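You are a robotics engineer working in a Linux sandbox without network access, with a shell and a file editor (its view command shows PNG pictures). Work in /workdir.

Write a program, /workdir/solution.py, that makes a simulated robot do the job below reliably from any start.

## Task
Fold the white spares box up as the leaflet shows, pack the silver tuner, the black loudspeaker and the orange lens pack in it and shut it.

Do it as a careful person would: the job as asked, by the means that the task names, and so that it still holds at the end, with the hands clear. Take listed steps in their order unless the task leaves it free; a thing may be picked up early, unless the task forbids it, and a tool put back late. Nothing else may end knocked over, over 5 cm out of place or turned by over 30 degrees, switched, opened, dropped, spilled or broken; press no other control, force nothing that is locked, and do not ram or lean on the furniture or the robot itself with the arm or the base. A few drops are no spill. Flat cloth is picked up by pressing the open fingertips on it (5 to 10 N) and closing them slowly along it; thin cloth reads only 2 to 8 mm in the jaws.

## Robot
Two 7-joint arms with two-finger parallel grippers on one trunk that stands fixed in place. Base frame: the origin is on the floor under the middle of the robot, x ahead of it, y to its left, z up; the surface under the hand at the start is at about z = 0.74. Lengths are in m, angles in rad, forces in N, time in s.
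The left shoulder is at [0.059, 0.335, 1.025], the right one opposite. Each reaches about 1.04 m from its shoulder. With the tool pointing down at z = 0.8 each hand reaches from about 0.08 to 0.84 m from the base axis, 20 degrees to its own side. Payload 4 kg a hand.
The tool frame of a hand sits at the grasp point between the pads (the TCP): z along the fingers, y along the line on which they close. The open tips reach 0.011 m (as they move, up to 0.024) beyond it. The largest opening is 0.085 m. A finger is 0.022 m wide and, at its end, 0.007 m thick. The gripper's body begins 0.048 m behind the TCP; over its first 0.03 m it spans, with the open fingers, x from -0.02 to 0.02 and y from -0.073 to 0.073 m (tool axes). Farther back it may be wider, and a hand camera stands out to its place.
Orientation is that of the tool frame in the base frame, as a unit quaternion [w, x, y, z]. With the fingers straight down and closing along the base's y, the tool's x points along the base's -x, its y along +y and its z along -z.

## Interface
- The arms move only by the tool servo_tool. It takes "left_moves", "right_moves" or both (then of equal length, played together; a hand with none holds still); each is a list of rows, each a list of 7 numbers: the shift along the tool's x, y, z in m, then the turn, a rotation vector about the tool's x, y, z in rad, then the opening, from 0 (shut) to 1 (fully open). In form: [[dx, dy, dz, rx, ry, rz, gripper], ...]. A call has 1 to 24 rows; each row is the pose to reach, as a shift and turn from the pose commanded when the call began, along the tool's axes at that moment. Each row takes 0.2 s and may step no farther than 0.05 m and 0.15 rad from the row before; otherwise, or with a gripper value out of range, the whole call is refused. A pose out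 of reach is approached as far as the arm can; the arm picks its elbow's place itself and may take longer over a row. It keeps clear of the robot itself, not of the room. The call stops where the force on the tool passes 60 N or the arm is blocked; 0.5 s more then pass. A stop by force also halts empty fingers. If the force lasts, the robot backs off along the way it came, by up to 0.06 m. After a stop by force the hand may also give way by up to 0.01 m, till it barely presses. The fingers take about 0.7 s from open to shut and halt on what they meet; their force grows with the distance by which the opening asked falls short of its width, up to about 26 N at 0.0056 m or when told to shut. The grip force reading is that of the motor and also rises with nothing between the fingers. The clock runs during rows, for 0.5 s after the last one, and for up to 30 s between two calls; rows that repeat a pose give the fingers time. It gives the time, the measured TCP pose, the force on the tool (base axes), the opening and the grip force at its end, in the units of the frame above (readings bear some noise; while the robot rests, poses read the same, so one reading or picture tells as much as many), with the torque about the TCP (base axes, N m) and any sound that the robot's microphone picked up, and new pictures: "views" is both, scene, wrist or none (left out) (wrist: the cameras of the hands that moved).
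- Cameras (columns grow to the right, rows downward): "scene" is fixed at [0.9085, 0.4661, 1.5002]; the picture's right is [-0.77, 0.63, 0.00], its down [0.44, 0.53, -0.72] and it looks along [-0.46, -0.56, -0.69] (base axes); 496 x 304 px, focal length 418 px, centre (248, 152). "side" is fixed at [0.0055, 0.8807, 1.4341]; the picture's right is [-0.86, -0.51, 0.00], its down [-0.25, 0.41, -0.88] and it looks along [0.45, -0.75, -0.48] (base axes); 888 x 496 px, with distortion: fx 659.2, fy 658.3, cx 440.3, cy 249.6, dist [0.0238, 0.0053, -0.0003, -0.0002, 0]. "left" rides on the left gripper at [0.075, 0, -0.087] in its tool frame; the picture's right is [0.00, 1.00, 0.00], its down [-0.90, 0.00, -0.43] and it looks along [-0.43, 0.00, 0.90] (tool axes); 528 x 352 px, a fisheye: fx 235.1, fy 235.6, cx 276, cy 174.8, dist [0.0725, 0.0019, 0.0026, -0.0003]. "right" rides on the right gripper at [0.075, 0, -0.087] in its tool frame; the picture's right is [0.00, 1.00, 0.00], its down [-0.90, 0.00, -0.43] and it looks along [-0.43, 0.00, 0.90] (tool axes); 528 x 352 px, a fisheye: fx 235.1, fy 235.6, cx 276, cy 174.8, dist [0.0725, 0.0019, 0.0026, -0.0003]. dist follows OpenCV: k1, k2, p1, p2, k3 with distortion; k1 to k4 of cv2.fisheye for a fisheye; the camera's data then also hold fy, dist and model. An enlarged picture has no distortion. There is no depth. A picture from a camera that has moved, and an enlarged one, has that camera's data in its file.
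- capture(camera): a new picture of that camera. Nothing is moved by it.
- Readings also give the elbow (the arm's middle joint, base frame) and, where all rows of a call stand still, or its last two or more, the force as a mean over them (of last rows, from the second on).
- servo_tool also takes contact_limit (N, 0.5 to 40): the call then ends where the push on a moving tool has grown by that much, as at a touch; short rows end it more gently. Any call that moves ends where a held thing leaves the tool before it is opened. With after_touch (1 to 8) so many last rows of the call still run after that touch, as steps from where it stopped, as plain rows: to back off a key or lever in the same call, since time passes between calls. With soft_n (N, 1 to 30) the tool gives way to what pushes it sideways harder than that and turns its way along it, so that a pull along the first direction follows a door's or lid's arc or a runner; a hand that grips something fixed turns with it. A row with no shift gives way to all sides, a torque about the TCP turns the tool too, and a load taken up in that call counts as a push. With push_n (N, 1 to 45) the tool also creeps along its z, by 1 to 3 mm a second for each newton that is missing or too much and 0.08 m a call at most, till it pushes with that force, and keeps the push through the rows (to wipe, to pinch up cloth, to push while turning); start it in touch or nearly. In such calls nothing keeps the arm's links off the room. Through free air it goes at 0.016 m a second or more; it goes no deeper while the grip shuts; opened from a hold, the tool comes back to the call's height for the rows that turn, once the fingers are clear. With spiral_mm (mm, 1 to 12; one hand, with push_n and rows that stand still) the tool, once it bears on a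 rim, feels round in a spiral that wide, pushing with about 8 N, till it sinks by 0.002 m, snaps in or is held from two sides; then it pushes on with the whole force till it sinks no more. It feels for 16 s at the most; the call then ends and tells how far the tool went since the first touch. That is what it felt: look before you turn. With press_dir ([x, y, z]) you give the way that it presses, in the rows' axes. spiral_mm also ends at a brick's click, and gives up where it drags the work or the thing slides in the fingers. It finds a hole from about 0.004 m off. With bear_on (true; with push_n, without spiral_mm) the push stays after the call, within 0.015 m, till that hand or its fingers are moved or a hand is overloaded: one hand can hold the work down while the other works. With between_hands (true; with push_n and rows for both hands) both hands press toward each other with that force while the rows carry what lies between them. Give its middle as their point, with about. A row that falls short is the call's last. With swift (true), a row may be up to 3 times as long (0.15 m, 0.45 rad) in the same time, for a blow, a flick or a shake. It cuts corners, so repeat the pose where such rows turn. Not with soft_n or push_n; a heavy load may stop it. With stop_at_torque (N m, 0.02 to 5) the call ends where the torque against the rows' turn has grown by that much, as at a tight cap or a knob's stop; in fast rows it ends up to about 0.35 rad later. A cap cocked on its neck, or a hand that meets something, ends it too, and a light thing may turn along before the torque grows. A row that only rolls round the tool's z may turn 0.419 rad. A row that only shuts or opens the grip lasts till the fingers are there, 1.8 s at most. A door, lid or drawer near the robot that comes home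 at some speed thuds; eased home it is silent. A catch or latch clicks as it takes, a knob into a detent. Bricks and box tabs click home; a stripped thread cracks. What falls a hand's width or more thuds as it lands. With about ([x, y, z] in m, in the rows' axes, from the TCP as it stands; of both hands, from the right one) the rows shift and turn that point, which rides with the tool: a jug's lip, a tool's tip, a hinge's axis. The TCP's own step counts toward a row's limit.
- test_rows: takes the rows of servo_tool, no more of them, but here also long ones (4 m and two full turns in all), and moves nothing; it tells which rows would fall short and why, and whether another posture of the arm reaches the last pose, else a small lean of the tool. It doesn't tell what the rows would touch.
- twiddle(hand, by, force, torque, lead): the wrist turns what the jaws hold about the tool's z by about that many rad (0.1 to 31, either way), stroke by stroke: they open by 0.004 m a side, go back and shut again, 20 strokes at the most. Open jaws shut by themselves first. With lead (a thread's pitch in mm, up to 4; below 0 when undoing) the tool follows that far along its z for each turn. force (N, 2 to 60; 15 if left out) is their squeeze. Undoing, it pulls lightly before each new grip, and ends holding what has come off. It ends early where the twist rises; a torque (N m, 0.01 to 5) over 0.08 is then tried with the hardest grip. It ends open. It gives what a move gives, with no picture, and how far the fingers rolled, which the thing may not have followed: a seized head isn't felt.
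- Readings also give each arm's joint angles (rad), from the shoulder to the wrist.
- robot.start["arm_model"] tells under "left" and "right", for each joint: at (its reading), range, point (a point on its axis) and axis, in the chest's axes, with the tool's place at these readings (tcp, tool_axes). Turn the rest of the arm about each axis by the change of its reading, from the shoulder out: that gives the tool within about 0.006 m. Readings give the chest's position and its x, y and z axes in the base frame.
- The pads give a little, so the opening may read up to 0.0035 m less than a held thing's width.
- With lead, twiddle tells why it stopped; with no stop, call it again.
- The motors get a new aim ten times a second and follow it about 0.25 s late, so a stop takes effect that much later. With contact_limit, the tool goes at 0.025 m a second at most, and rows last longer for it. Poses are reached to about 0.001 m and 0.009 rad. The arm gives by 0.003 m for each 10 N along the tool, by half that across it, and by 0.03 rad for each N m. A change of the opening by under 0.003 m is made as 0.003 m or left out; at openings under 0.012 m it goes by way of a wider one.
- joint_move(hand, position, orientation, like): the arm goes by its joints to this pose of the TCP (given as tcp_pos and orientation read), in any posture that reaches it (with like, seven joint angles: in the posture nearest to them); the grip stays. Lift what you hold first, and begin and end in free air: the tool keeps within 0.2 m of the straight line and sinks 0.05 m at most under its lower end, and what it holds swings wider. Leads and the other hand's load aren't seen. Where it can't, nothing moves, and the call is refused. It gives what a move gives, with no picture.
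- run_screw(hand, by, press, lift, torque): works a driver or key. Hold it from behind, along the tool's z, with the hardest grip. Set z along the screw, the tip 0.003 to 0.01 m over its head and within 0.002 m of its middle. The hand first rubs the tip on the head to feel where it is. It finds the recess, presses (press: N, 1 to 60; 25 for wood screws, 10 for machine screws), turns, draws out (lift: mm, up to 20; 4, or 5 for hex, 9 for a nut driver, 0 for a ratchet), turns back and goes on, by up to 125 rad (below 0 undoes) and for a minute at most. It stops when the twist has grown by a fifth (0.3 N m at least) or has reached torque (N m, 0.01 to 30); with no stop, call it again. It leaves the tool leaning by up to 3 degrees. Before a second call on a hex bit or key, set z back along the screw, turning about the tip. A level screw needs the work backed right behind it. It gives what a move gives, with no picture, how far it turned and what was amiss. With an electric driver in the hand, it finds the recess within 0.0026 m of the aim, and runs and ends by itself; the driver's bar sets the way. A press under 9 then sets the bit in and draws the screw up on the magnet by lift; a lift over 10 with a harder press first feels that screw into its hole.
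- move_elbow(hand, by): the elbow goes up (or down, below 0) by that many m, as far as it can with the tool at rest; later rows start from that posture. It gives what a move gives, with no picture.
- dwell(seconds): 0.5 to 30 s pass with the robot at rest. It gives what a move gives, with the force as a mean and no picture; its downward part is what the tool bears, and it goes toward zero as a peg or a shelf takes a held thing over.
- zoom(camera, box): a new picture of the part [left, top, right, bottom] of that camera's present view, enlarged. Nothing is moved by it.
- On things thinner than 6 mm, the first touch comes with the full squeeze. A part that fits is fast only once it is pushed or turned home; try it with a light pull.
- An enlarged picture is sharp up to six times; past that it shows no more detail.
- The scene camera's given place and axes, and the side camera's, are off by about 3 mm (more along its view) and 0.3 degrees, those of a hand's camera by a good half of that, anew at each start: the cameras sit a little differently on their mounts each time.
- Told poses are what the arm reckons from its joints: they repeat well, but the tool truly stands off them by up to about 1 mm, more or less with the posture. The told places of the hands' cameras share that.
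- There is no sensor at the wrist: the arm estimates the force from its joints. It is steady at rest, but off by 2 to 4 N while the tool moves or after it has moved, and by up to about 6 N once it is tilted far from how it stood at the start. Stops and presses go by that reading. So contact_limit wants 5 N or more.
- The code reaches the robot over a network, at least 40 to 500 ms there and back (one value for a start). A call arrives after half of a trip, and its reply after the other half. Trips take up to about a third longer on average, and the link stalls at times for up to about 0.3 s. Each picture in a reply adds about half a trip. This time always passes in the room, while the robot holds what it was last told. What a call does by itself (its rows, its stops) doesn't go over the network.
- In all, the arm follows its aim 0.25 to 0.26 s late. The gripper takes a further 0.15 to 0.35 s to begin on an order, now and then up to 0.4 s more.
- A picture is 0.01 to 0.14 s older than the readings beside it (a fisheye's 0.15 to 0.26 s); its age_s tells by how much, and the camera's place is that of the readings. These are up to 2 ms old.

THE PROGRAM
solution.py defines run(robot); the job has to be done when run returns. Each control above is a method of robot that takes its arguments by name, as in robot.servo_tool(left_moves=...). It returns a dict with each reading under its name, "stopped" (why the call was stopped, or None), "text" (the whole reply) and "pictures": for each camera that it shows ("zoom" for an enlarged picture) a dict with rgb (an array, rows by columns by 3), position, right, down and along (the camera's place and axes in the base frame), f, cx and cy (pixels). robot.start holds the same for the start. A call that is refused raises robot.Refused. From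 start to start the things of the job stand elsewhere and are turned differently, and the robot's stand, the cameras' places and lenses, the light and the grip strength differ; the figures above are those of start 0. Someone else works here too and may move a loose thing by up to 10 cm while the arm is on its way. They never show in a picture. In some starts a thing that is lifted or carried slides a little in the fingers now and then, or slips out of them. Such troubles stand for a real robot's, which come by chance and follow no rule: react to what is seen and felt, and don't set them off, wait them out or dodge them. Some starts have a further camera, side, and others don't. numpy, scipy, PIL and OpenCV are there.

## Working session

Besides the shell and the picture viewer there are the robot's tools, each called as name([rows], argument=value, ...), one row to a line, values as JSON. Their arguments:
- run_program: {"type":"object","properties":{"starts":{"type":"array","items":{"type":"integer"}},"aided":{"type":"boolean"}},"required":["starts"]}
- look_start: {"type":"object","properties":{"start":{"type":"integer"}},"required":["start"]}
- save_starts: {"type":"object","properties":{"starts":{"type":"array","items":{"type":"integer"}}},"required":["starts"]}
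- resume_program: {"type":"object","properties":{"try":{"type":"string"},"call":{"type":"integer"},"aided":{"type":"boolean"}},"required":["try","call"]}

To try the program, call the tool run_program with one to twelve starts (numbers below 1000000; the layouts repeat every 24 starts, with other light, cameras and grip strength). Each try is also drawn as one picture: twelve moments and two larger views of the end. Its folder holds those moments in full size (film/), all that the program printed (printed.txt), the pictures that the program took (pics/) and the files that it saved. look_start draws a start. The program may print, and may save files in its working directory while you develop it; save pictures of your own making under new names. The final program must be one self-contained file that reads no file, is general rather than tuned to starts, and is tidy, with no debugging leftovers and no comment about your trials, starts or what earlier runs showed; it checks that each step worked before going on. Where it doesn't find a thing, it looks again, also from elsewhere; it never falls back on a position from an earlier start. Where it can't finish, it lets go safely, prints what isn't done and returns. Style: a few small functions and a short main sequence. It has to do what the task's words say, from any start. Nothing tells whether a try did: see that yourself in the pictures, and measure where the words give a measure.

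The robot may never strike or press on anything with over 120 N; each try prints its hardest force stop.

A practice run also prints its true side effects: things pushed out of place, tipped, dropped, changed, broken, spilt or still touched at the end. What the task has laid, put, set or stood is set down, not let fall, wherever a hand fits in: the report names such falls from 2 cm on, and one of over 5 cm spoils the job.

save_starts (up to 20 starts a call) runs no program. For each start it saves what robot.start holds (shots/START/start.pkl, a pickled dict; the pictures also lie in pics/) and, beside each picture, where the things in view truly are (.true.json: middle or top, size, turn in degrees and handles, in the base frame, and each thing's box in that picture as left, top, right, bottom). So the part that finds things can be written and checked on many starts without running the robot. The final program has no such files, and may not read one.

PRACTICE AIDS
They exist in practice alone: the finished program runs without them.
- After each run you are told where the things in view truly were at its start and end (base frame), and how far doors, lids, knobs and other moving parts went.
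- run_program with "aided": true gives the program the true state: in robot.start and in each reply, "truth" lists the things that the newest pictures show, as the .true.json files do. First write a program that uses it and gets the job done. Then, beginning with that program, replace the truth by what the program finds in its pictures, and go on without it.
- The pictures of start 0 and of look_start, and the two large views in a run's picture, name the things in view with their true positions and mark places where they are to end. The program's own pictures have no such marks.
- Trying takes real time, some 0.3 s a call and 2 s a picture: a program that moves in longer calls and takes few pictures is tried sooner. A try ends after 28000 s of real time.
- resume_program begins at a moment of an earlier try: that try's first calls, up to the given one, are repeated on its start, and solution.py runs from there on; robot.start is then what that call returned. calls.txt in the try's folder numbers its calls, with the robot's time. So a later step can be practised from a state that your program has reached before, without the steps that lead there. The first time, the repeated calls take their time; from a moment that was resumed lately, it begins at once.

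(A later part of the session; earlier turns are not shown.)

```bash
cd /workdir; ls; ls src tools; wc -l src/*.py; cat tools/build.sh
```

```text
e.py
lib0.py
lib0_066.py
ops.py
ops_066.py
pics
runs
shots
solution.py
src
src_090
src_099
start0
tools
view
src:
dev.py
e.py
p1_arms.py
p2_sight.py
p3_cell.py
p4_steps.py
p5_main.py

tools:
build.sh
cam.py
ed.py
l2.sh
lay.py
lg.sh
mont.py
off.py
pk.sh
pr.sh
sm.sh
t1.py
t10.py
t11.py
t12.py
t13.py
t14.py
t15.py
t2.py
t3.py
t4.py
t5.py
t6.py
t7.py
t8.py
t9.py
top.py
truth.py
zz.py
  107 src/dev.py
   15 src/e.py
  253 src/p1_arms.py
  228 src/p2_sight.py
  189 src/p3_cell.py
  384 src/p4_steps.py
  136 src/p5_main.py
 1312 total
#!/bin/bash
# build.sh [dev|e]
cd /workdir; F="src/p1_arms.py src/p2_sight.py src/p3_cell.py src/p4_steps.py src/p5_main.py"
case "$1" in dev) F="$F src/dev.py";; e) F="$F src/dev.py src/e.py";; esac
cat $F > solution.py; python3 -c "import ast;ast.parse(open('solution.py').read())" && python3 -m pyflakes solution.py 2>/dev/null | head; wc -l solution.py
```

```bash
cd /workdir; cat src/p1_arms.py src/p2_sight.py
```

```text
"""Folds the spares box, packs it and shuts it.

Lengths are in mm and angles in degrees; heights count from the table top.
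The box's frame lies in the middle of its base: +y points to the lid, -y to the
front, and +x to the side that faces the robot once the box is squared up.
A pose is [tip x, y, z, camera's bearing, lean x, lean y, opening].
"""
import contextlib
import re

import cv2
import numpy as np
from scipy.spatial.transform import Rotation

TABLE = np.array([0, 0, 740.0])
UP = np.array([0, 0, 1.0])
HANDS = ("left", "right")
SHOULDER = {"left": np.array([59, 335, 285.0]), "right": np.array([59, -335, 285.0])}
WRIST_STOP = {"left": 145, "right": 215}
WRIST_BACK, WRIST_FOLD, WRIST_REACH = 334, 250, 722
READY = {"left": ([0.49, 0.22, 1.0], [-0.2, 0.5, -0.6, 1.5, 0.3, 1.2, 2.7]),
         "right": ([0.48, -0.21, 1.0], [-0.3, 0.5, -0.9, 1.5, 0.4, 1.3, 2.5])}
OPEN = 85
TIP_CORNERS = np.array([[x, y, 0.0] for x in (-11, 11) for y in (-7, 7)])


class Trouble(Exception):
    """A move did not go as meant; the step may be tried again."""


class Unfinished(Exception):
    """A step could not be done."""


# ---------------------------------------------------------------- geometry

def cos(angle):
    return np.cos(np.radians(angle))


def sin(angle):
    return np.sin(np.radians(angle))


def unit(bearing):
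    return np.array([cos(bearing), sin(bearing), 0.0])


def turn(axis, angle):
    return Rotation.from_rotvec(np.asarray(axis, float) * angle, degrees=True).as_matrix()


def wrap(angle, period=360):
    return (angle + period / 2) % period - period / 2


def stance(camera, lean=0, towards=0):
    """A hand with its camera at one bearing and its wrist leaning towards another."""
    return np.array([camera, *lean * unit(towards)[:2]])


def tool_axes(held):
    camera, lean_x, lean_y = held
    return turn([-lean_y, lean_x, 0], 1) @ turn(UP, camera) @ np.diag([1, -1, -1])


def stance_of(axes):
    up = -axes[:, 2]
    lean = np.degrees(np.arccos(np.clip(up[2], -1, 1)))
    towards = np.degrees(np.arctan2(up[1], up[0]))
    camera = turn(unit(towards + 90), -lean) @ axes[:, 0]
    return stance(np.degrees(np.arctan2(camera[1], camera[0])), lean, towards)


def tip_length(opening):
    """How far the fingertips reach beyond the TCP."""
    return np.sqrt(57.15 ** 2 - (opening / 2 - 4.9) ** 2) - 32.6


def shifted(pose, by):
    return np.array([*pose[:3] + by, *pose[3:]])


def raised(pose, height):
    return np.array([*pose[:2], max(pose[2], height), *pose[3:]])


def opened(pose, opening):
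    return np.array([*pose[:6], min(opening, OPEN)])


class Place:
    """A frame on the table."""

    def __init__(self, x=0.0, y=0.0, yaw=0.0):
        self.x, self.y, self.yaw = x, y, yaw

    def world(self, points):
        return np.asarray(points, float) @ turn(UP, self.yaw).T + [self.x, self.y, 0]

    def local(self, points):
        return (np.asarray(points, float) - [self.x, self.y, 0]) @ turn(UP, self.yaw)

    def pose(self, tip, held, opening=0):
        lean = turn(UP, self.yaw)[:2, :2] @ held[1:]
        return np.array([*self.world(tip), held[0] + self.yaw, *lean, opening])

    def touch(self, point, held, push=-UP):
        """The pose in which shut fingertips, going along push, meet the point with their leading edge."""
        corners = TIP_CORNERS @ tool_axes(held).T
        lead = np.exp(corners @ push)
        return self.pose(point - lead @ corners / lead.sum(), held)


WORLD = Place()


# ---------------------------------------------------------------- arms

class Arms:
    def __init__(self, robot):
        self.robot, self.reading = robot, robot.start
        self.aim = {hand: self.measured(hand, self.width(hand)) for hand in HANDS}

    def width(self, hand):
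        return min(OPEN, self.reading[hand + "_gripper_width"] * 1000)

    def holds(self, hand):
        return self.width(hand) > self.aim[hand][6] + 6

    def force(self, hand):
        return np.array(self.reading[hand + "_contact_force"])

    def measured(self, hand, opening=None):
        opening = self.aim[hand][6] if opening is None else opening
        axes = Rotation.from_quat(np.roll(self.reading[hand + "_orientation"], -1)).as_matrix()
        tcp = np.array(self.reading[hand + "_tcp_pos"]) * 1000 - TABLE
        return self.unwound(hand, [*tcp + axes[:, 2] * tip_length(opening), *stance_of(axes), opening])

    def tip(self, hand):
        return self.measured(hand)[:3]

    def give(self, hand):
        """How far the tip is pushed off its aim."""
        return self.tip(hand) - self.aim[hand][:3]

    @staticmethod
    def unwound(hand, pose):
        """The same pose, with the bearing counted from the stop of that wrist."""
        pose = np.array(pose, float)
        pose[3] = (pose[3] - WRIST_STOP[hand]) % 360 + WRIST_STOP[hand]
        return pose

    @staticmethod
    def wrist(hand, pose):
        """Where the wrist is, from the shoulder."""
        return pose[:3] - tool_axes(pose[3:6])[:, 2] * WRIST_BACK - SHOULDER[hand]

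    def reaches(self, hand, pose):
        return np.linalg.norm(self.wrist(hand, pose)) <= WRIST_REACH

    def eased(self, hand, pose):
        """The pose, leaning towards the shoulder or away from it as far as the arm needs to reach it."""
        pose = self.unwound(hand, pose)
        for _ in range(100):
            wrist = self.wrist(hand, pose)
            lacking = np.clip(np.linalg.norm(wrist), WRIST_FOLD, WRIST_REACH) - np.linalg.norm(wrist)
            if not lacking:
                break
            pose[4:6] += 0.5 * np.sign(lacking) * wrist[:2] / np.linalg.norm(wrist[:2])
        return pose

    def get_ready(self):
        """Takes both arms to the posture from which their wrists turn as far as the job needs."""
        for hand, (position, joints) in READY.items():
            self.reading = self.robot.joint_move(hand=hand, position=position, orientation=[0, 0, 1, 0], like=joints)
            self.aim[hand] = self.measured(hand)

    def rows(self, ways, step):
        """The poses of the ways, cut into steps that the arms take together."""
        last, rows = {hand: self.aim[hand] for hand in ways}, []
        for i in range(max(map(len, ways.values()))):
            goal = {hand: self.eased(hand, way[min(i, len(way) - 1)]) for hand, way in ways.items()}
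            gaps = [goal[hand] - last[hand] for hand in ways]
            count = int(max(max(np.linalg.norm(gap[:3]) / step, np.linalg.norm(gap[3:6]) / 7) for gap in gaps)) + 1
            for share in np.arange(1, count + 1) / count:
                rows.append({hand: (last[hand] + (goal[hand] - last[hand]) * share, goal[hand][6]) for hand in ways})
            last = goal
        return rows

    def relative(self, hand, pose, opening):
        """A pose as a row of servo_tool."""
        aim = self.aim[hand]
        base, axes = tool_axes(aim[3:6]), tool_axes(pose[3:6])
        shift = pose[:3] - axes[:, 2] * tip_length(pose[6]) - aim[:3] + base[:, 2] * tip_length(aim[6])
        spin = Rotation.from_matrix(base.T @ axes).as_rotvec()
        return [float(value) for value in (*shift @ base / 1000, *spin, opening / OPEN)]

    def move(self, step=32, carrying=False, gently=False, **ways):
        """Takes one hand or both through lists of poses, at most step mm in a row."""
        rows, options = self.rows(ways, step), {"contact_limit": 10} if gently else {}
        while rows:
            part = rows[:24]
            moves = {hand + "_moves": [self.relative(hand, *row[hand]) for row in part] for hand in part[0]}
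            self.reading = self.robot.servo_tool(**moves, **options)
            text, stopped = self.reading["text"], self.reading["stopped"]
            if not stopped and "out of reach" not in text:
                self.aim.update({hand: pose for hand, (pose, _) in part[-1].items()})
                rows = rows[24:]
                continue
            done = max(0, int((re.findall(r"row (\d+)", text) or [1])[0]) - 1)
            before = {hand: (pose, pose[6]) for hand, pose in self.aim.items()}
            rows = [{**before, **row} for row in rows[min(done, len(rows) - 1):]]
            self.aim.update({hand: self.measured(hand, rows[0][hand][1]) for hand in (HANDS if stopped else ways)})
            lost = "left the tool" in (stopped or "")
            if gently and not lost:
                return
            if carrying or not lost:
                raise Trouble(stopped or "a pose is out of reach")

    def seek(self, hand, pose, limit=30, tries=3):
        """Makes up for the give of the arm, until the tip is at the pose or the force at the limit."""
        for _ in range(tries):
            error = pose[:3] - self.tip(hand)
            if np.linalg.norm(error) < 1.2 or np.linalg.norm(self.force(hand)) > limit:
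                return
            self.move(**{hand: [shifted(self.aim[hand], error)] * 2})

    def over(self, hand, pose, height=85):
        """A way to the pose that keeps the tip at that height or above."""
        way = [raised(self.aim[hand], height), raised(pose, height), pose]
        return way[int(self.aim[hand][2] >= height):len(way) - int(pose[2] >= height)]

    def wait(self, seconds):
        self.reading = self.robot.dwell(seconds=seconds)

    def bulk(self):
        """Balls (centre, radius) that cover both arms."""
        balls = []
        for hand in HANDS:
            pose = self.measured(hand, self.width(hand))
            tip, axes, jaw = pose[:3], tool_axes(pose[3:6]), pose[6] / 2
            parts = [((0, side * (jaw + out), -back), size) for side in (-1, 1)
                     for out, back, size in ((3, 8, 15), (8, 25, 17), (14, 45, 20))]
            parts += [((0, side * (30 + jaw / 2), -70), 27) for side in (-1, 0, 1)]
            parts += [((0, 0, -back), 50) for back in range(110, 340, 35)]
            parts += [((70, 0, -115), 40), ((55, 0, -185), 55)]
            balls += [(tip + axes @ offset, size) for offset, size in parts]
            elbow = np.array(self.reading[hand + "_elbow"]) * 1000 - TABLE
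            balls += [(centre, 60) for centre in np.linspace(tip - axes[:, 2] * WRIST_BACK, elbow, 8)]
        return balls


# ---------------------------------------------------------------- the box and the things

def mirrored(outline):
    return outline + [(-x, y) for x, y in reversed(outline)]


# name: parent, a point of the crease, bearing away from the crease, outline on the flat blank
PANELS = {
    "base": (None, (0, 0), 0, mirrored([(86.5, -81.5), (86.5, 81.5)])),
    "front wall": ("base", (0, -81.5), -90, mirrored([(88, -81.5), (88, -130.5)])),
    "wall top": ("front wall", (0, -130.5), -90, mirrored([(86, -130.5), (85, -137.4)])),
    "inner wall": ("wall top", (0, -137.4), -90,
                   mirrored([(84, -137.4), (81, -183.5), (63, -183.5), (61, -188.7), (33, -188.7), (31, -183.5)])),
    "back wall": ("base", (0, 81.5), 90, mirrored([(87, 81.5), (87, 130.5)])),
    "lid": ("back wall", (0, 130.5), 90, mirrored([(83.5, 130.5), (83.5, 283.6)])),
    "flap": ("lid", (0, 283.6), 90, mirrored([(78, 283.6), (66, 324)])),
}
SIGN = {"near": 1, "far": -1}
for side, sign in SIGN.items():
    for name, parent, crease, bearing, outline in (
            ("side", "base", (86.5, 0), 0, [(86.5, -80), (135.7, -80), (135.7, 80), (86.5, 80)]),
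            ("front ear", side + " side", (0, -78.3), -90,
             [(89.5, -78.3), (134, -78.3), (134, -119), (124, -139), (89.5, -139)]),
            ("back ear", side + " side", (0, 78.3), 90,
             [(89.5, 78.3), (134.5, 78.3), (134.5, 115), (124, 135), (89.5, 135)]),
            ("wing", "lid", (82, 0), 0,
             [(82, 138), (90, 140), (100, 145), (112, 158), (124, 180), (124, 260), (82, 276)])):
        PANELS[f"{side} {name}"] = (parent, (sign * crease[0], crease[1]), 90 + sign * (bearing - 90),
                                    [(sign * x, y) for x, y in outline])
HALF_CARD = 1.4
COLOUR_WEIGHTS = np.float32([1, 0.3, 0.3])
LEAST_SHARE = {"orange": 0.15, "black": 0.55, "silver": 0.6}  # glare may whiten much of a thing

# name: length, width and height of the body; where it goes in the box
THINGS = {
    "silver tuner": ((52, 38, 17), (-33, -18)),
    "black loudspeaker": ((70, 32, 19), (0, 40)),
    "orange lens pack": ((56, 40, 20), (38, -18)),
}


def folded(angles):
    """For each panel, the map from the flat blank to the box's frame."""
    maps = {None: (np.eye(3), UP * HALF_CARD)}
    for name, (parent, crease, bearing, _) in PANELS.items():
        (outer, shift), point = maps[parent], np.array([*crease, 0.0])
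        own = turn(unit(bearing - 90), angles[name]) if angles.get(name) else np.eye(3)
        maps[name] = (outer @ own, outer @ (point - own @ point) + shift)
    return maps


def on_panel(name, point, angles):
    """A point of the blank (z counts from the middle of the card) in the box's frame."""
    axes, shift = folded(angles)[name]
    return axes @ point + shift


def place_of(state):
    return Place(state["x"], state["y"], state["yaw"])


def apart(one, other):
    return np.hypot(one["x"] - other["x"], one["y"] - other["y"])


def box_faces(state):
    maps, place = folded(state), place_of(state)
    spin, origin = turn(UP, place.yaw), place.world(UP * state.get("z", 0))
    return [(outline @ maps[name][0][:, :2].T + maps[name][1]) @ spin.T + origin
            for name, (*_, outline) in PANELS.items()]


def block_faces(state):
    """The faces of a thing, its top first."""
    corners = np.array([[x, y, z] for x in (-0.5, 0.5) for y in (-0.5, 0.5) for z in (0, 1)]) * state["size"]
    corners = place_of(state).world(corners + UP * state["z"])
    return [corners[list(face)] for face in ((1, 3, 7, 5), (0, 1, 3, 2), (4, 5, 7, 6), (0, 1, 5, 4), (2, 3, 7, 6))]


def top_edges(state):
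    top = block_faces(state)[0]
    return [top[[corner - 1, corner]] for corner in range(4)]


# ---------------------------------------------------------------- sight

def on_ground(eye, points):
    """Where the lines of sight through the points meet the table."""
    return eye[:2] + (points[:, :2] - eye[:2]) * eye[2] / np.maximum(eye[2] - points[:, 2:], eye[2] / 3)


class View:
    """A hand camera's picture, laid out on a patch of the table's plane."""

    def __init__(self, picture, balls, low, high, cell, mounting=0, edge=0):
        self.eye = np.array(picture["position"]) * 1000 - TABLE + mounting
        self.low, self.cell = np.array(low, float), cell
        self.x, self.y = np.meshgrid(*(np.arange(a, b, cell, dtype=np.float32) for a, b in zip(low, high)))
        rays = (np.dstack([self.x, self.y, 0 * self.x]) - self.eye).astype(np.float32)
        rays /= np.linalg.norm(rays, axis=2, keepdims=True)
        right, down, along = (rays @ np.float32(picture[axis]) for axis in ("right", "down", "along"))
        off_axis = np.arccos(np.clip(along, -1, 1 - 1e-7))
        bent = off_axis * (1 + sum(k * off_axis ** (2 * n + 2) for n, k in enumerate(picture["dist"]))) / np.sin(off_axis)
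        u, v = picture["cx"] - 0.5 + picture["f"] * bent * right, picture["cy"] - 0.5 + picture["fy"] * bent * down
        rows, columns = picture["rgb"].shape[:2]
        self.rgb = cv2.remap(picture["rgb"].astype(np.float32), np.float32(u), np.float32(v), cv2.INTER_LINEAR) + 1
        self.seen = (u > 1) & (u < columns - 2) & (v > 1) & (v < rows - 2) & (off_axis < 1.02) & (self.x > edge)
        for centre, radius in balls:
            distance = np.linalg.norm(centre - self.eye)
            if distance > radius + 12:
                self.seen &= rays @ np.float32(centre - self.eye) < np.sqrt(distance ** 2 - radius ** 2)
        self.red, self.blue = self.rgb[..., 0], np.log(self.rgb[..., 2] / self.rgb[..., 0])
        lit = self.seen & (self.rgb[..., 2] > 60)
        if lit.sum() < 500:
            raise Trouble("the table is out of sight")
        table = lit & (abs(self.blue - np.percentile(self.blue[lit], 88)) < 0.07)
        self.warmth = np.median(self.blue[table]) - self.blue
        self.light = self.red / np.median(self.red[table])

    def foreign(self):
        """+1 where the colour is not the table's, -1 where it is."""
        return np.clip(np.maximum((self.warmth - 0.14) / 0.07, (self.red - 218) / 15), -1, 1)

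    def card(self):
        """+1 where there is white card, -1 where there is table, 0 where neither shows."""
        return self.sharpened(self.foreign() * self.seen)

    def solid(self):
        """+1 where something lies on the table, -1 where the table is bare."""
        return np.maximum(self.foreign(), np.clip((0.4 - self.light) / 0.1, -1, 1)) * self.seen

    def coloured(self, colour):
        """+1 where something of that colour lies, -1 where the table is bare."""
        orange = self.warmth + np.log(self.rgb[..., 1] / self.rgb[..., 2]) > 0.72
        black = self.light * np.exp(-self.warmth) < 0.72
        return np.minimum(self.solid(), {"orange": orange, "black": black & ~orange, "silver": ~black & ~orange}[colour])

    def shows(self, colour, faces):
        """Whether the faces outline a thing of that colour, rather than part of something larger."""
        outline = self.outline(faces) > 0
        body, own = outline & self.seen, self.coloured(colour) > 0
        if body.sum() < 0.7 * outline.sum() or self.agreement(self.solid(), faces) < 0.42:
            return False
        _, patches = cv2.connectedComponents(np.uint8(own))
        colours = (name for name, least in LEAST_SHARE.items() if (self.coloured(name)[body] > 0).mean() > least)
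        return next(colours, None) == colour and np.isin(patches, patches[body & own]).sum() < 1.7 * outline.sum()

    def edges(self):
        """How sharply the colour changes in each cell."""
        return cv2.morphologyEx(np.log(cv2.blur(self.rgb, (2, 2))), cv2.MORPH_GRADIENT, np.ones((3, 3))).max(axis=2)

    def sharpened(self, rough):
        """Rough evidence, with its borders moved to halfway between the colours on either side."""
        def brush(size):
            return cv2.getStructuringElement(cv2.MORPH_ELLIPSE, (int(size / self.cell) | 1,) * 2)

        def nearby(core):
            size = (int(16 / self.cell) | 1,) * 2
            weight = cv2.blur(np.float32(core), size)
            return cv2.blur(self.rgb * core[..., None], size) / np.maximum(weight, 1e-6)[..., None], weight > 0.02

        inside, outside = cv2.erode(np.uint8(rough > 0.3), brush(10)), cv2.erode(np.uint8(rough < -0.3), brush(4))
        (front, has_front), (back, has_back) = nearby(inside), nearby(outside)
        contrast = (front - back) * COLOUR_WEIGHTS
        share = ((self.rgb - back) * contrast).sum(axis=2) / np.maximum(((front - back) * contrast).sum(axis=2), 1)
        unlike_both = (rough > 0.3) & (share < 0)
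        border = has_front & has_back & (inside == 0) & self.seen & ~unlike_both
        return np.where(border, np.clip(2 * share - 1, -1, 1), rough)

    def outline(self, faces):
        """The cells that the faces hide from the camera."""
        mask = np.zeros(self.x.shape, np.uint8)
        for face in faces:
            cv2.fillPoly(mask, [np.int32((on_ground(self.eye, face) - self.low) / self.cell * 16)], 1, shift=4)
        return mask

    def fit(self, evidence, faces, state, steps):
        """Changes the entries of the state named in steps till the faces cover the evidence best."""
        def score(trial):
            mask = self.outline(faces(trial))
            return cv2.mean(evidence, mask)[0] * cv2.countNonZero(mask)

        evidence, best = np.float32(evidence), None
        for scale in (1, 1 / 2, 1 / 4, 1 / 8, 1 / 16):
            best, better = score(state), True
            while better:
                better = False
                for key, sense in ((key, sense) for key in steps for sense in (1, -1)):
                    trial = {**state, key: state[key] + sense * scale * steps[key]}
                    if key in PANELS and trial[key] < (-60 if "ear" in key else 0):
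                        continue
                    value = score(trial)
                    if value > best + 2:
                        state, best, better = trial, value, True
        return state, best

    def agreement(self, evidence, faces):
        """How well the rim of the faces' outline parts evidence inside from none outside: 1 at best."""
        mask = self.outline(faces)
        brush = np.ones((int(12 / self.cell) | 1,) * 2, np.uint8)
        inside, outside = (mask > cv2.erode(mask, brush)) & self.seen, (cv2.dilate(mask, brush) > mask) & self.seen
        if min(inside.sum(), outside.sum()) * self.cell ** 2 < 300:
            return 0.0
        return float(evidence[inside].mean() - evidence[outside].mean()) / 2


def table_bounds(views):
    """The x of the table's near edge, and the y to which it is seen to reach on the right."""
    blue = sum((view.foreign() < -0.5) & view.seen & (view.light > 0.5) for view in views)
    share = blue.sum(axis=0) / np.maximum(sum(view.seen for view in views).sum(axis=0), 30)
    cell, x, y = views[0].cell, views[0].x[0], views[0].y[:, 0]
    rise = np.convolve(share, np.repeat([1, -1], int(20 / cell)), "same")
    return float(x[np.argmax(rise)] - cell / 2), float(y[np.argmax((blue > 0).sum(axis=1) * cell > 100)])


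def likely_places(view, evidence, faces, state, yaws, margin=20):
    """For each yaw, the state moved to where the evidence lies in the faces and not round them; the best first."""
    found, evidence = [], np.float32(evidence)
    for yaw in yaws:
        trial = {**state, "x": float(view.x.mean()), "y": float(view.y.mean()), "yaw": yaw}
        mask = view.outline(faces(trial))
        rim = cv2.dilate(mask, np.ones((int(2 * margin / view.cell) | 1,) * 2, np.uint8))
        scores = cv2.filter2D(evidence, -1, np.float32(2.0 * mask - rim), borderType=cv2.BORDER_CONSTANT)
        best = np.unravel_index(np.argmax(scores), scores.shape)
        found.append((scores[best], {**trial, "x": float(view.x[best]), "y": float(view.y[best])}))
    return [state for _, state in sorted(found, key=lambda pair: -pair[0])]
```

```bash
cd /workdir; cat src/p3_cell.py
```

```text
# ---------------------------------------------------------------- the work cell

WHOLE_TABLE = (150, -800), (1050, 480)


class Cell(Arms):
    """The arms, with what is known of the box and the things."""

    def __init__(self, robot):
        super().__init__(robot)
        self.box, self.things, self.edge, self.end = dict.fromkeys(PANELS, 0.0), {}, 0, 0
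        self.mounting = {hand: np.zeros(3) for hand in HANDS}
        self.holder, self.home, self.look = None, None, None
        self.handled, self.packed = set(), set()

    @property
    def place(self):
        """The box's frame; a held box goes along with the holding finger."""
        x, y = 0, 0
        if self.holder:
            x, y = (self.tip(self.holder["hand"]) - self.holder["from"])[:2]
        return Place(self.box["x"] + x, self.box["y"] + y, self.box["yaw"])

    def flat(self):
        """Whether the front of the box still lies open."""
        return self.box["inner wall"] < 45

    def photo(self, hand):
        """Takes a picture; gives a function that lays it out on a patch of the table."""
        picture = self.robot.capture(camera=hand)["pictures"][hand]
        balls, mounting = self.bulk(), tool_axes(self.measured(hand)[3:6]) @ self.mounting[hand]
        return lambda low, high, cell: View(picture, balls, low, high, cell, mounting, self.edge + 4)

    def fit_box(self, photo, guesses, steps):
        """The state that explains the photo best, starting from each guess, and how well it agrees."""
        eye = photo(*WHOLE_TABLE, 8).eye
        ground = np.vstack([on_ground(eye, face) for guess in guesses for face in box_faces(guess)])
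        view = photo(ground.min(axis=0) - 45, ground.max(axis=0) + 45, 0.8)
        card = view.card()
        state, _ = max((view.fit(card, box_faces, guess, steps) for guess in guesses), key=lambda fit: fit[1])
        return state, view.agreement(card, box_faces(state))

    def overlook(self):
        """The pose from which the right hand's camera sees the whole box against the table."""
        middle = 70 if self.flat() else 90 if self.box["lid"] < 45 else 150
        lean = np.clip((self.box["x"] - 480) / 3.5, 6, 22)
        return self.place.pose([20 + 3.6 * lean, middle, 200], stance(-180, lean, 0))

    def aside(self):
        """Where the left hand waits."""
        return self.place.pose([0, -270, 150], stance(40, 15, -90))

    def inspect(self, expected=None):
        """Looks at the box from above and measures its place and the angles of the panels named."""
        expected = expected or {}
        steps = {"x": 4, "y": 4, "yaw": 2, **dict.fromkeys(expected, 12)}
        before, self.box = self.box, {**self.box, **expected}
        for _ in range(3):
            self.move(left=self.over("left", self.aside()), right=self.over("right", self.overlook()))
            photo = self.photo("right")
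            shapes = [{**self.box, **{name: before[name] + share * (expected[name] - before[name]) for name in expected}}
                      for share in (1, 0.5, 0)]
            state, agreement = self.fit_box(photo, shapes if expected else shapes[:1], steps)
            if agreement > 0.45 and apart(state, self.box) < 40:
                self.box, self.look = state, (photo, dict(state))
                return
            view = photo(*WHOLE_TABLE, 4)
            places = likely_places(view, view.card(), box_faces, self.box, self.box["yaw"] + np.arange(-60, 61, 6))
            self.box = next((place for place in places if apart(place, before) < 160), self.box)
        raise Unfinished("the box cannot be made out")

    def confirm(self, hand):
        """Checks, just before a hand meets the box, that it is still where it was seen."""
        state, _ = self.fit_box(self.photo(hand), [self.box], {"x": 8, "y": 8})
        if apart(state, self.box) > 9:
            raise Trouble("the box has been moved")

    def calibrate(self):
        """Finds how the right camera sits on its mount, from two opposite views of the flat blank."""
        errors = []
        for camera in (170 - self.box["yaw"], -10 - self.box["yaw"]):
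            self.move(right=[self.place.pose(unit(camera) * -25 + [0, 70, 220], stance(camera))])
            state, _ = self.fit_box(self.photo("right"), [{**self.box, "z": 0}], {"x": 4, "y": 4, "yaw": 2, "z": 4})
            errors.append(np.array([state["x"], state["y"], state["z"]]))
        error = (errors[1] - errors[0] * [1, 1, -1]) / 2
        if np.linalg.norm(error) > 15:
            raise Trouble("the blank has been moved")
        self.mounting["right"] -= error @ tool_axes(self.measured("right")[3:6])

    def shapes(self, name):
        """The ways in which a thing may lie: flat or, once it has been handled, on its side."""
        length, width, height = THINGS[name][0]
        sizes = [(length, width, height), (length, height, width)]
        return [{"size": size, "z": 0} for size in sizes[:1 + (name in self.handled)]]

    def round_box(self, photo, low, high, cell):
        """A patch of the table, with the part that the box hides left out."""
        view = photo(low, high, cell)
        view.seen &= cv2.dilate(view.outline(box_faces(self.box)), np.ones((int(6 / cell) | 1,) * 2)) == 0
        return view

    def fit_thing(self, photo, name, guess):
        """The place of a thing near the guess, or None."""
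        view = self.round_box(photo, (guess["x"] - 100, guess["y"] - 100), (guess["x"] + 100, guess["y"] + 100), 0.8)
        colour = name.split()[0]
        evidence = (view.solid() + view.coloured(colour)) / 2
        for shape in self.shapes(name):
            fits = (view.fit(evidence, block_faces, {**guess, **shape, "yaw": yaw}, {"x": 6, "y": 6, "yaw": 12})
                    for yaw in range(0, 180, 45))
            state, _ = max(fits, key=lambda fit: fit[1])
            if view.shows(colour, block_faces(state)):
                return state
        return None

    def spot(self, photo, name):
        """The place of a thing that lies in full view anywhere on the table, or None."""
        view = photo(*WHOLE_TABLE, 4)
        own = np.uint8(self.round_box(photo, *WHOLE_TABLE, 4).coloured(name.split()[0]) > 0)
        hidden = ~view.seen & (view.x > self.edge + 8)
        *_, sizes, middles = cv2.connectedComponentsWithStats(cv2.morphologyEx(own, cv2.MORPH_OPEN, np.ones((2, 2))) | hidden)
        guesses = [dict(zip("xy", view.low + middle * view.cell))
                   for middle, size in zip(middles, sizes[:, cv2.CC_STAT_AREA] * view.cell ** 2) if 400 < size < 6500]
        guesses.sort(key=lambda guess: apart(guess, self.box))
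        return next(filter(None, (self.fit_thing(photo, name, guess) for guess in guesses)), None)

    def newcomer(self, earlier, name):
        """The place of a thing that has come to lie in the box since that earlier look, or None."""
        if apart(earlier[1], self.box) > 15:
            return None
        old, new = (photo((box["x"] - 110, box["y"] - 110), (box["x"] + 109.5, box["y"] + 109.5), 1)
                    for photo, box in (earlier, self.look))
        fresh = np.clip((new.edges() - cv2.dilate(old.edges(), np.ones((7, 7)))) / 0.2 - 0.2, 0, 1)
        guesses = (likely_places(new, fresh, top_edges, {**shape, "z": 3}, range(0, 180, 4), 0)[0] for shape in self.shapes(name))
        state, _ = max((new.fit(fresh, top_edges, guess, {"x": 3, "y": 3}) for guess in guesses), key=lambda fit: fit[1])
        return state if fresh[new.outline(top_edges(state)) > 0].mean() > 0.3 else None

    def search(self, names):
        """Looks over the left part of the table from several places till these things are found."""
        self.things = {}
        for out, left, camera in ((190, 110, 90), (230, 0, 110), (120, 220, 90), (230, 130, 200), (130, 100, 0)):
            if all(name in self.things for name in names):
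                return
            self.move(left=self.over("left", WORLD.pose([self.edge + out, left, 260], stance(camera))))
            photo = self.photo("left")
            found = {name: self.spot(photo, name) for name in names if name not in self.things}
            self.things.update({name: state for name, state in found.items() if state})

    def survey(self):
        """Finds the table's edge, the flat blank and the things."""
        views = [View(self.robot.start["pictures"][hand], self.bulk(), *WHOLE_TABLE, 4) for hand in HANDS]
        self.get_ready()
        for x, y in ((420, -200), (600, -250), (520, -50)):
            self.move(left=[WORLD.pose([450, 250, 260], stance(180))], right=[WORLD.pose([x, y, 260], stance(170), OPEN)])
            views.append(self.photo("right")(*WHOLE_TABLE, 4))
            edge, end = table_bounds(views)
            card = np.clip(sum(view.card() for view in views), -1, 1) * (views[0].x > edge)
            self.box = likely_places(views[-1], card, box_faces, self.box, range(0, 360, 6))[0]
            if card[views[-1].outline(box_faces(self.box)) > 0].mean() > 0.7:
                self.edge, self.end = edge, end
                return self.search(THINGS)
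        raise Unfinished("the flat box was not found")

    def press(self, hand, spot, held, force=32):
        """Pins the box to the table with shut fingertips, without pushing it sideways."""
        pose = self.place.touch([*spot, 3], held)
        home = (SHOULDER[hand] - pose[:3]) * [1, 1, 0]
        dive = (0.3 * home / np.linalg.norm(home) - UP) * 19
        self.move(step=20, **{hand: [shifted(pose, UP * 2), shifted(pose, dive), shifted(pose, dive)]})
        felt = self.force(hand)
        dive = dive + felt * [0.6, 0.6, 0]
        dive *= np.clip(force / max(felt[2], 1), 0.8, 35 / np.linalg.norm(dive))
        self.move(**{hand: [shifted(pose, dive)] * 2})
        self.holder = {"hand": hand, "from": self.tip(hand)}

    def release(self):
        """From now on the box no longer goes along with the finger that held it."""
        place, self.holder = self.place, None
        self.box.update(x=place.x, y=place.y)

    def let_go(self):
        """Opens jaws that hold something and takes both hands straight up, clear of the box."""
        self.release()
        for hand in HANDS:
            if self.holds(hand):
                self.move(**{hand: [opened(self.aim[hand], self.width(hand) + 9)] * 4})
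        self.move(**{hand: [raised(self.measured(hand), self.tip(hand)[2] + 6), raised(self.measured(hand), 90)] for hand in HANDS})
        self.aim.update({hand: self.measured(hand) for hand in HANDS if np.linalg.norm(self.give(hand)) > 6})
```

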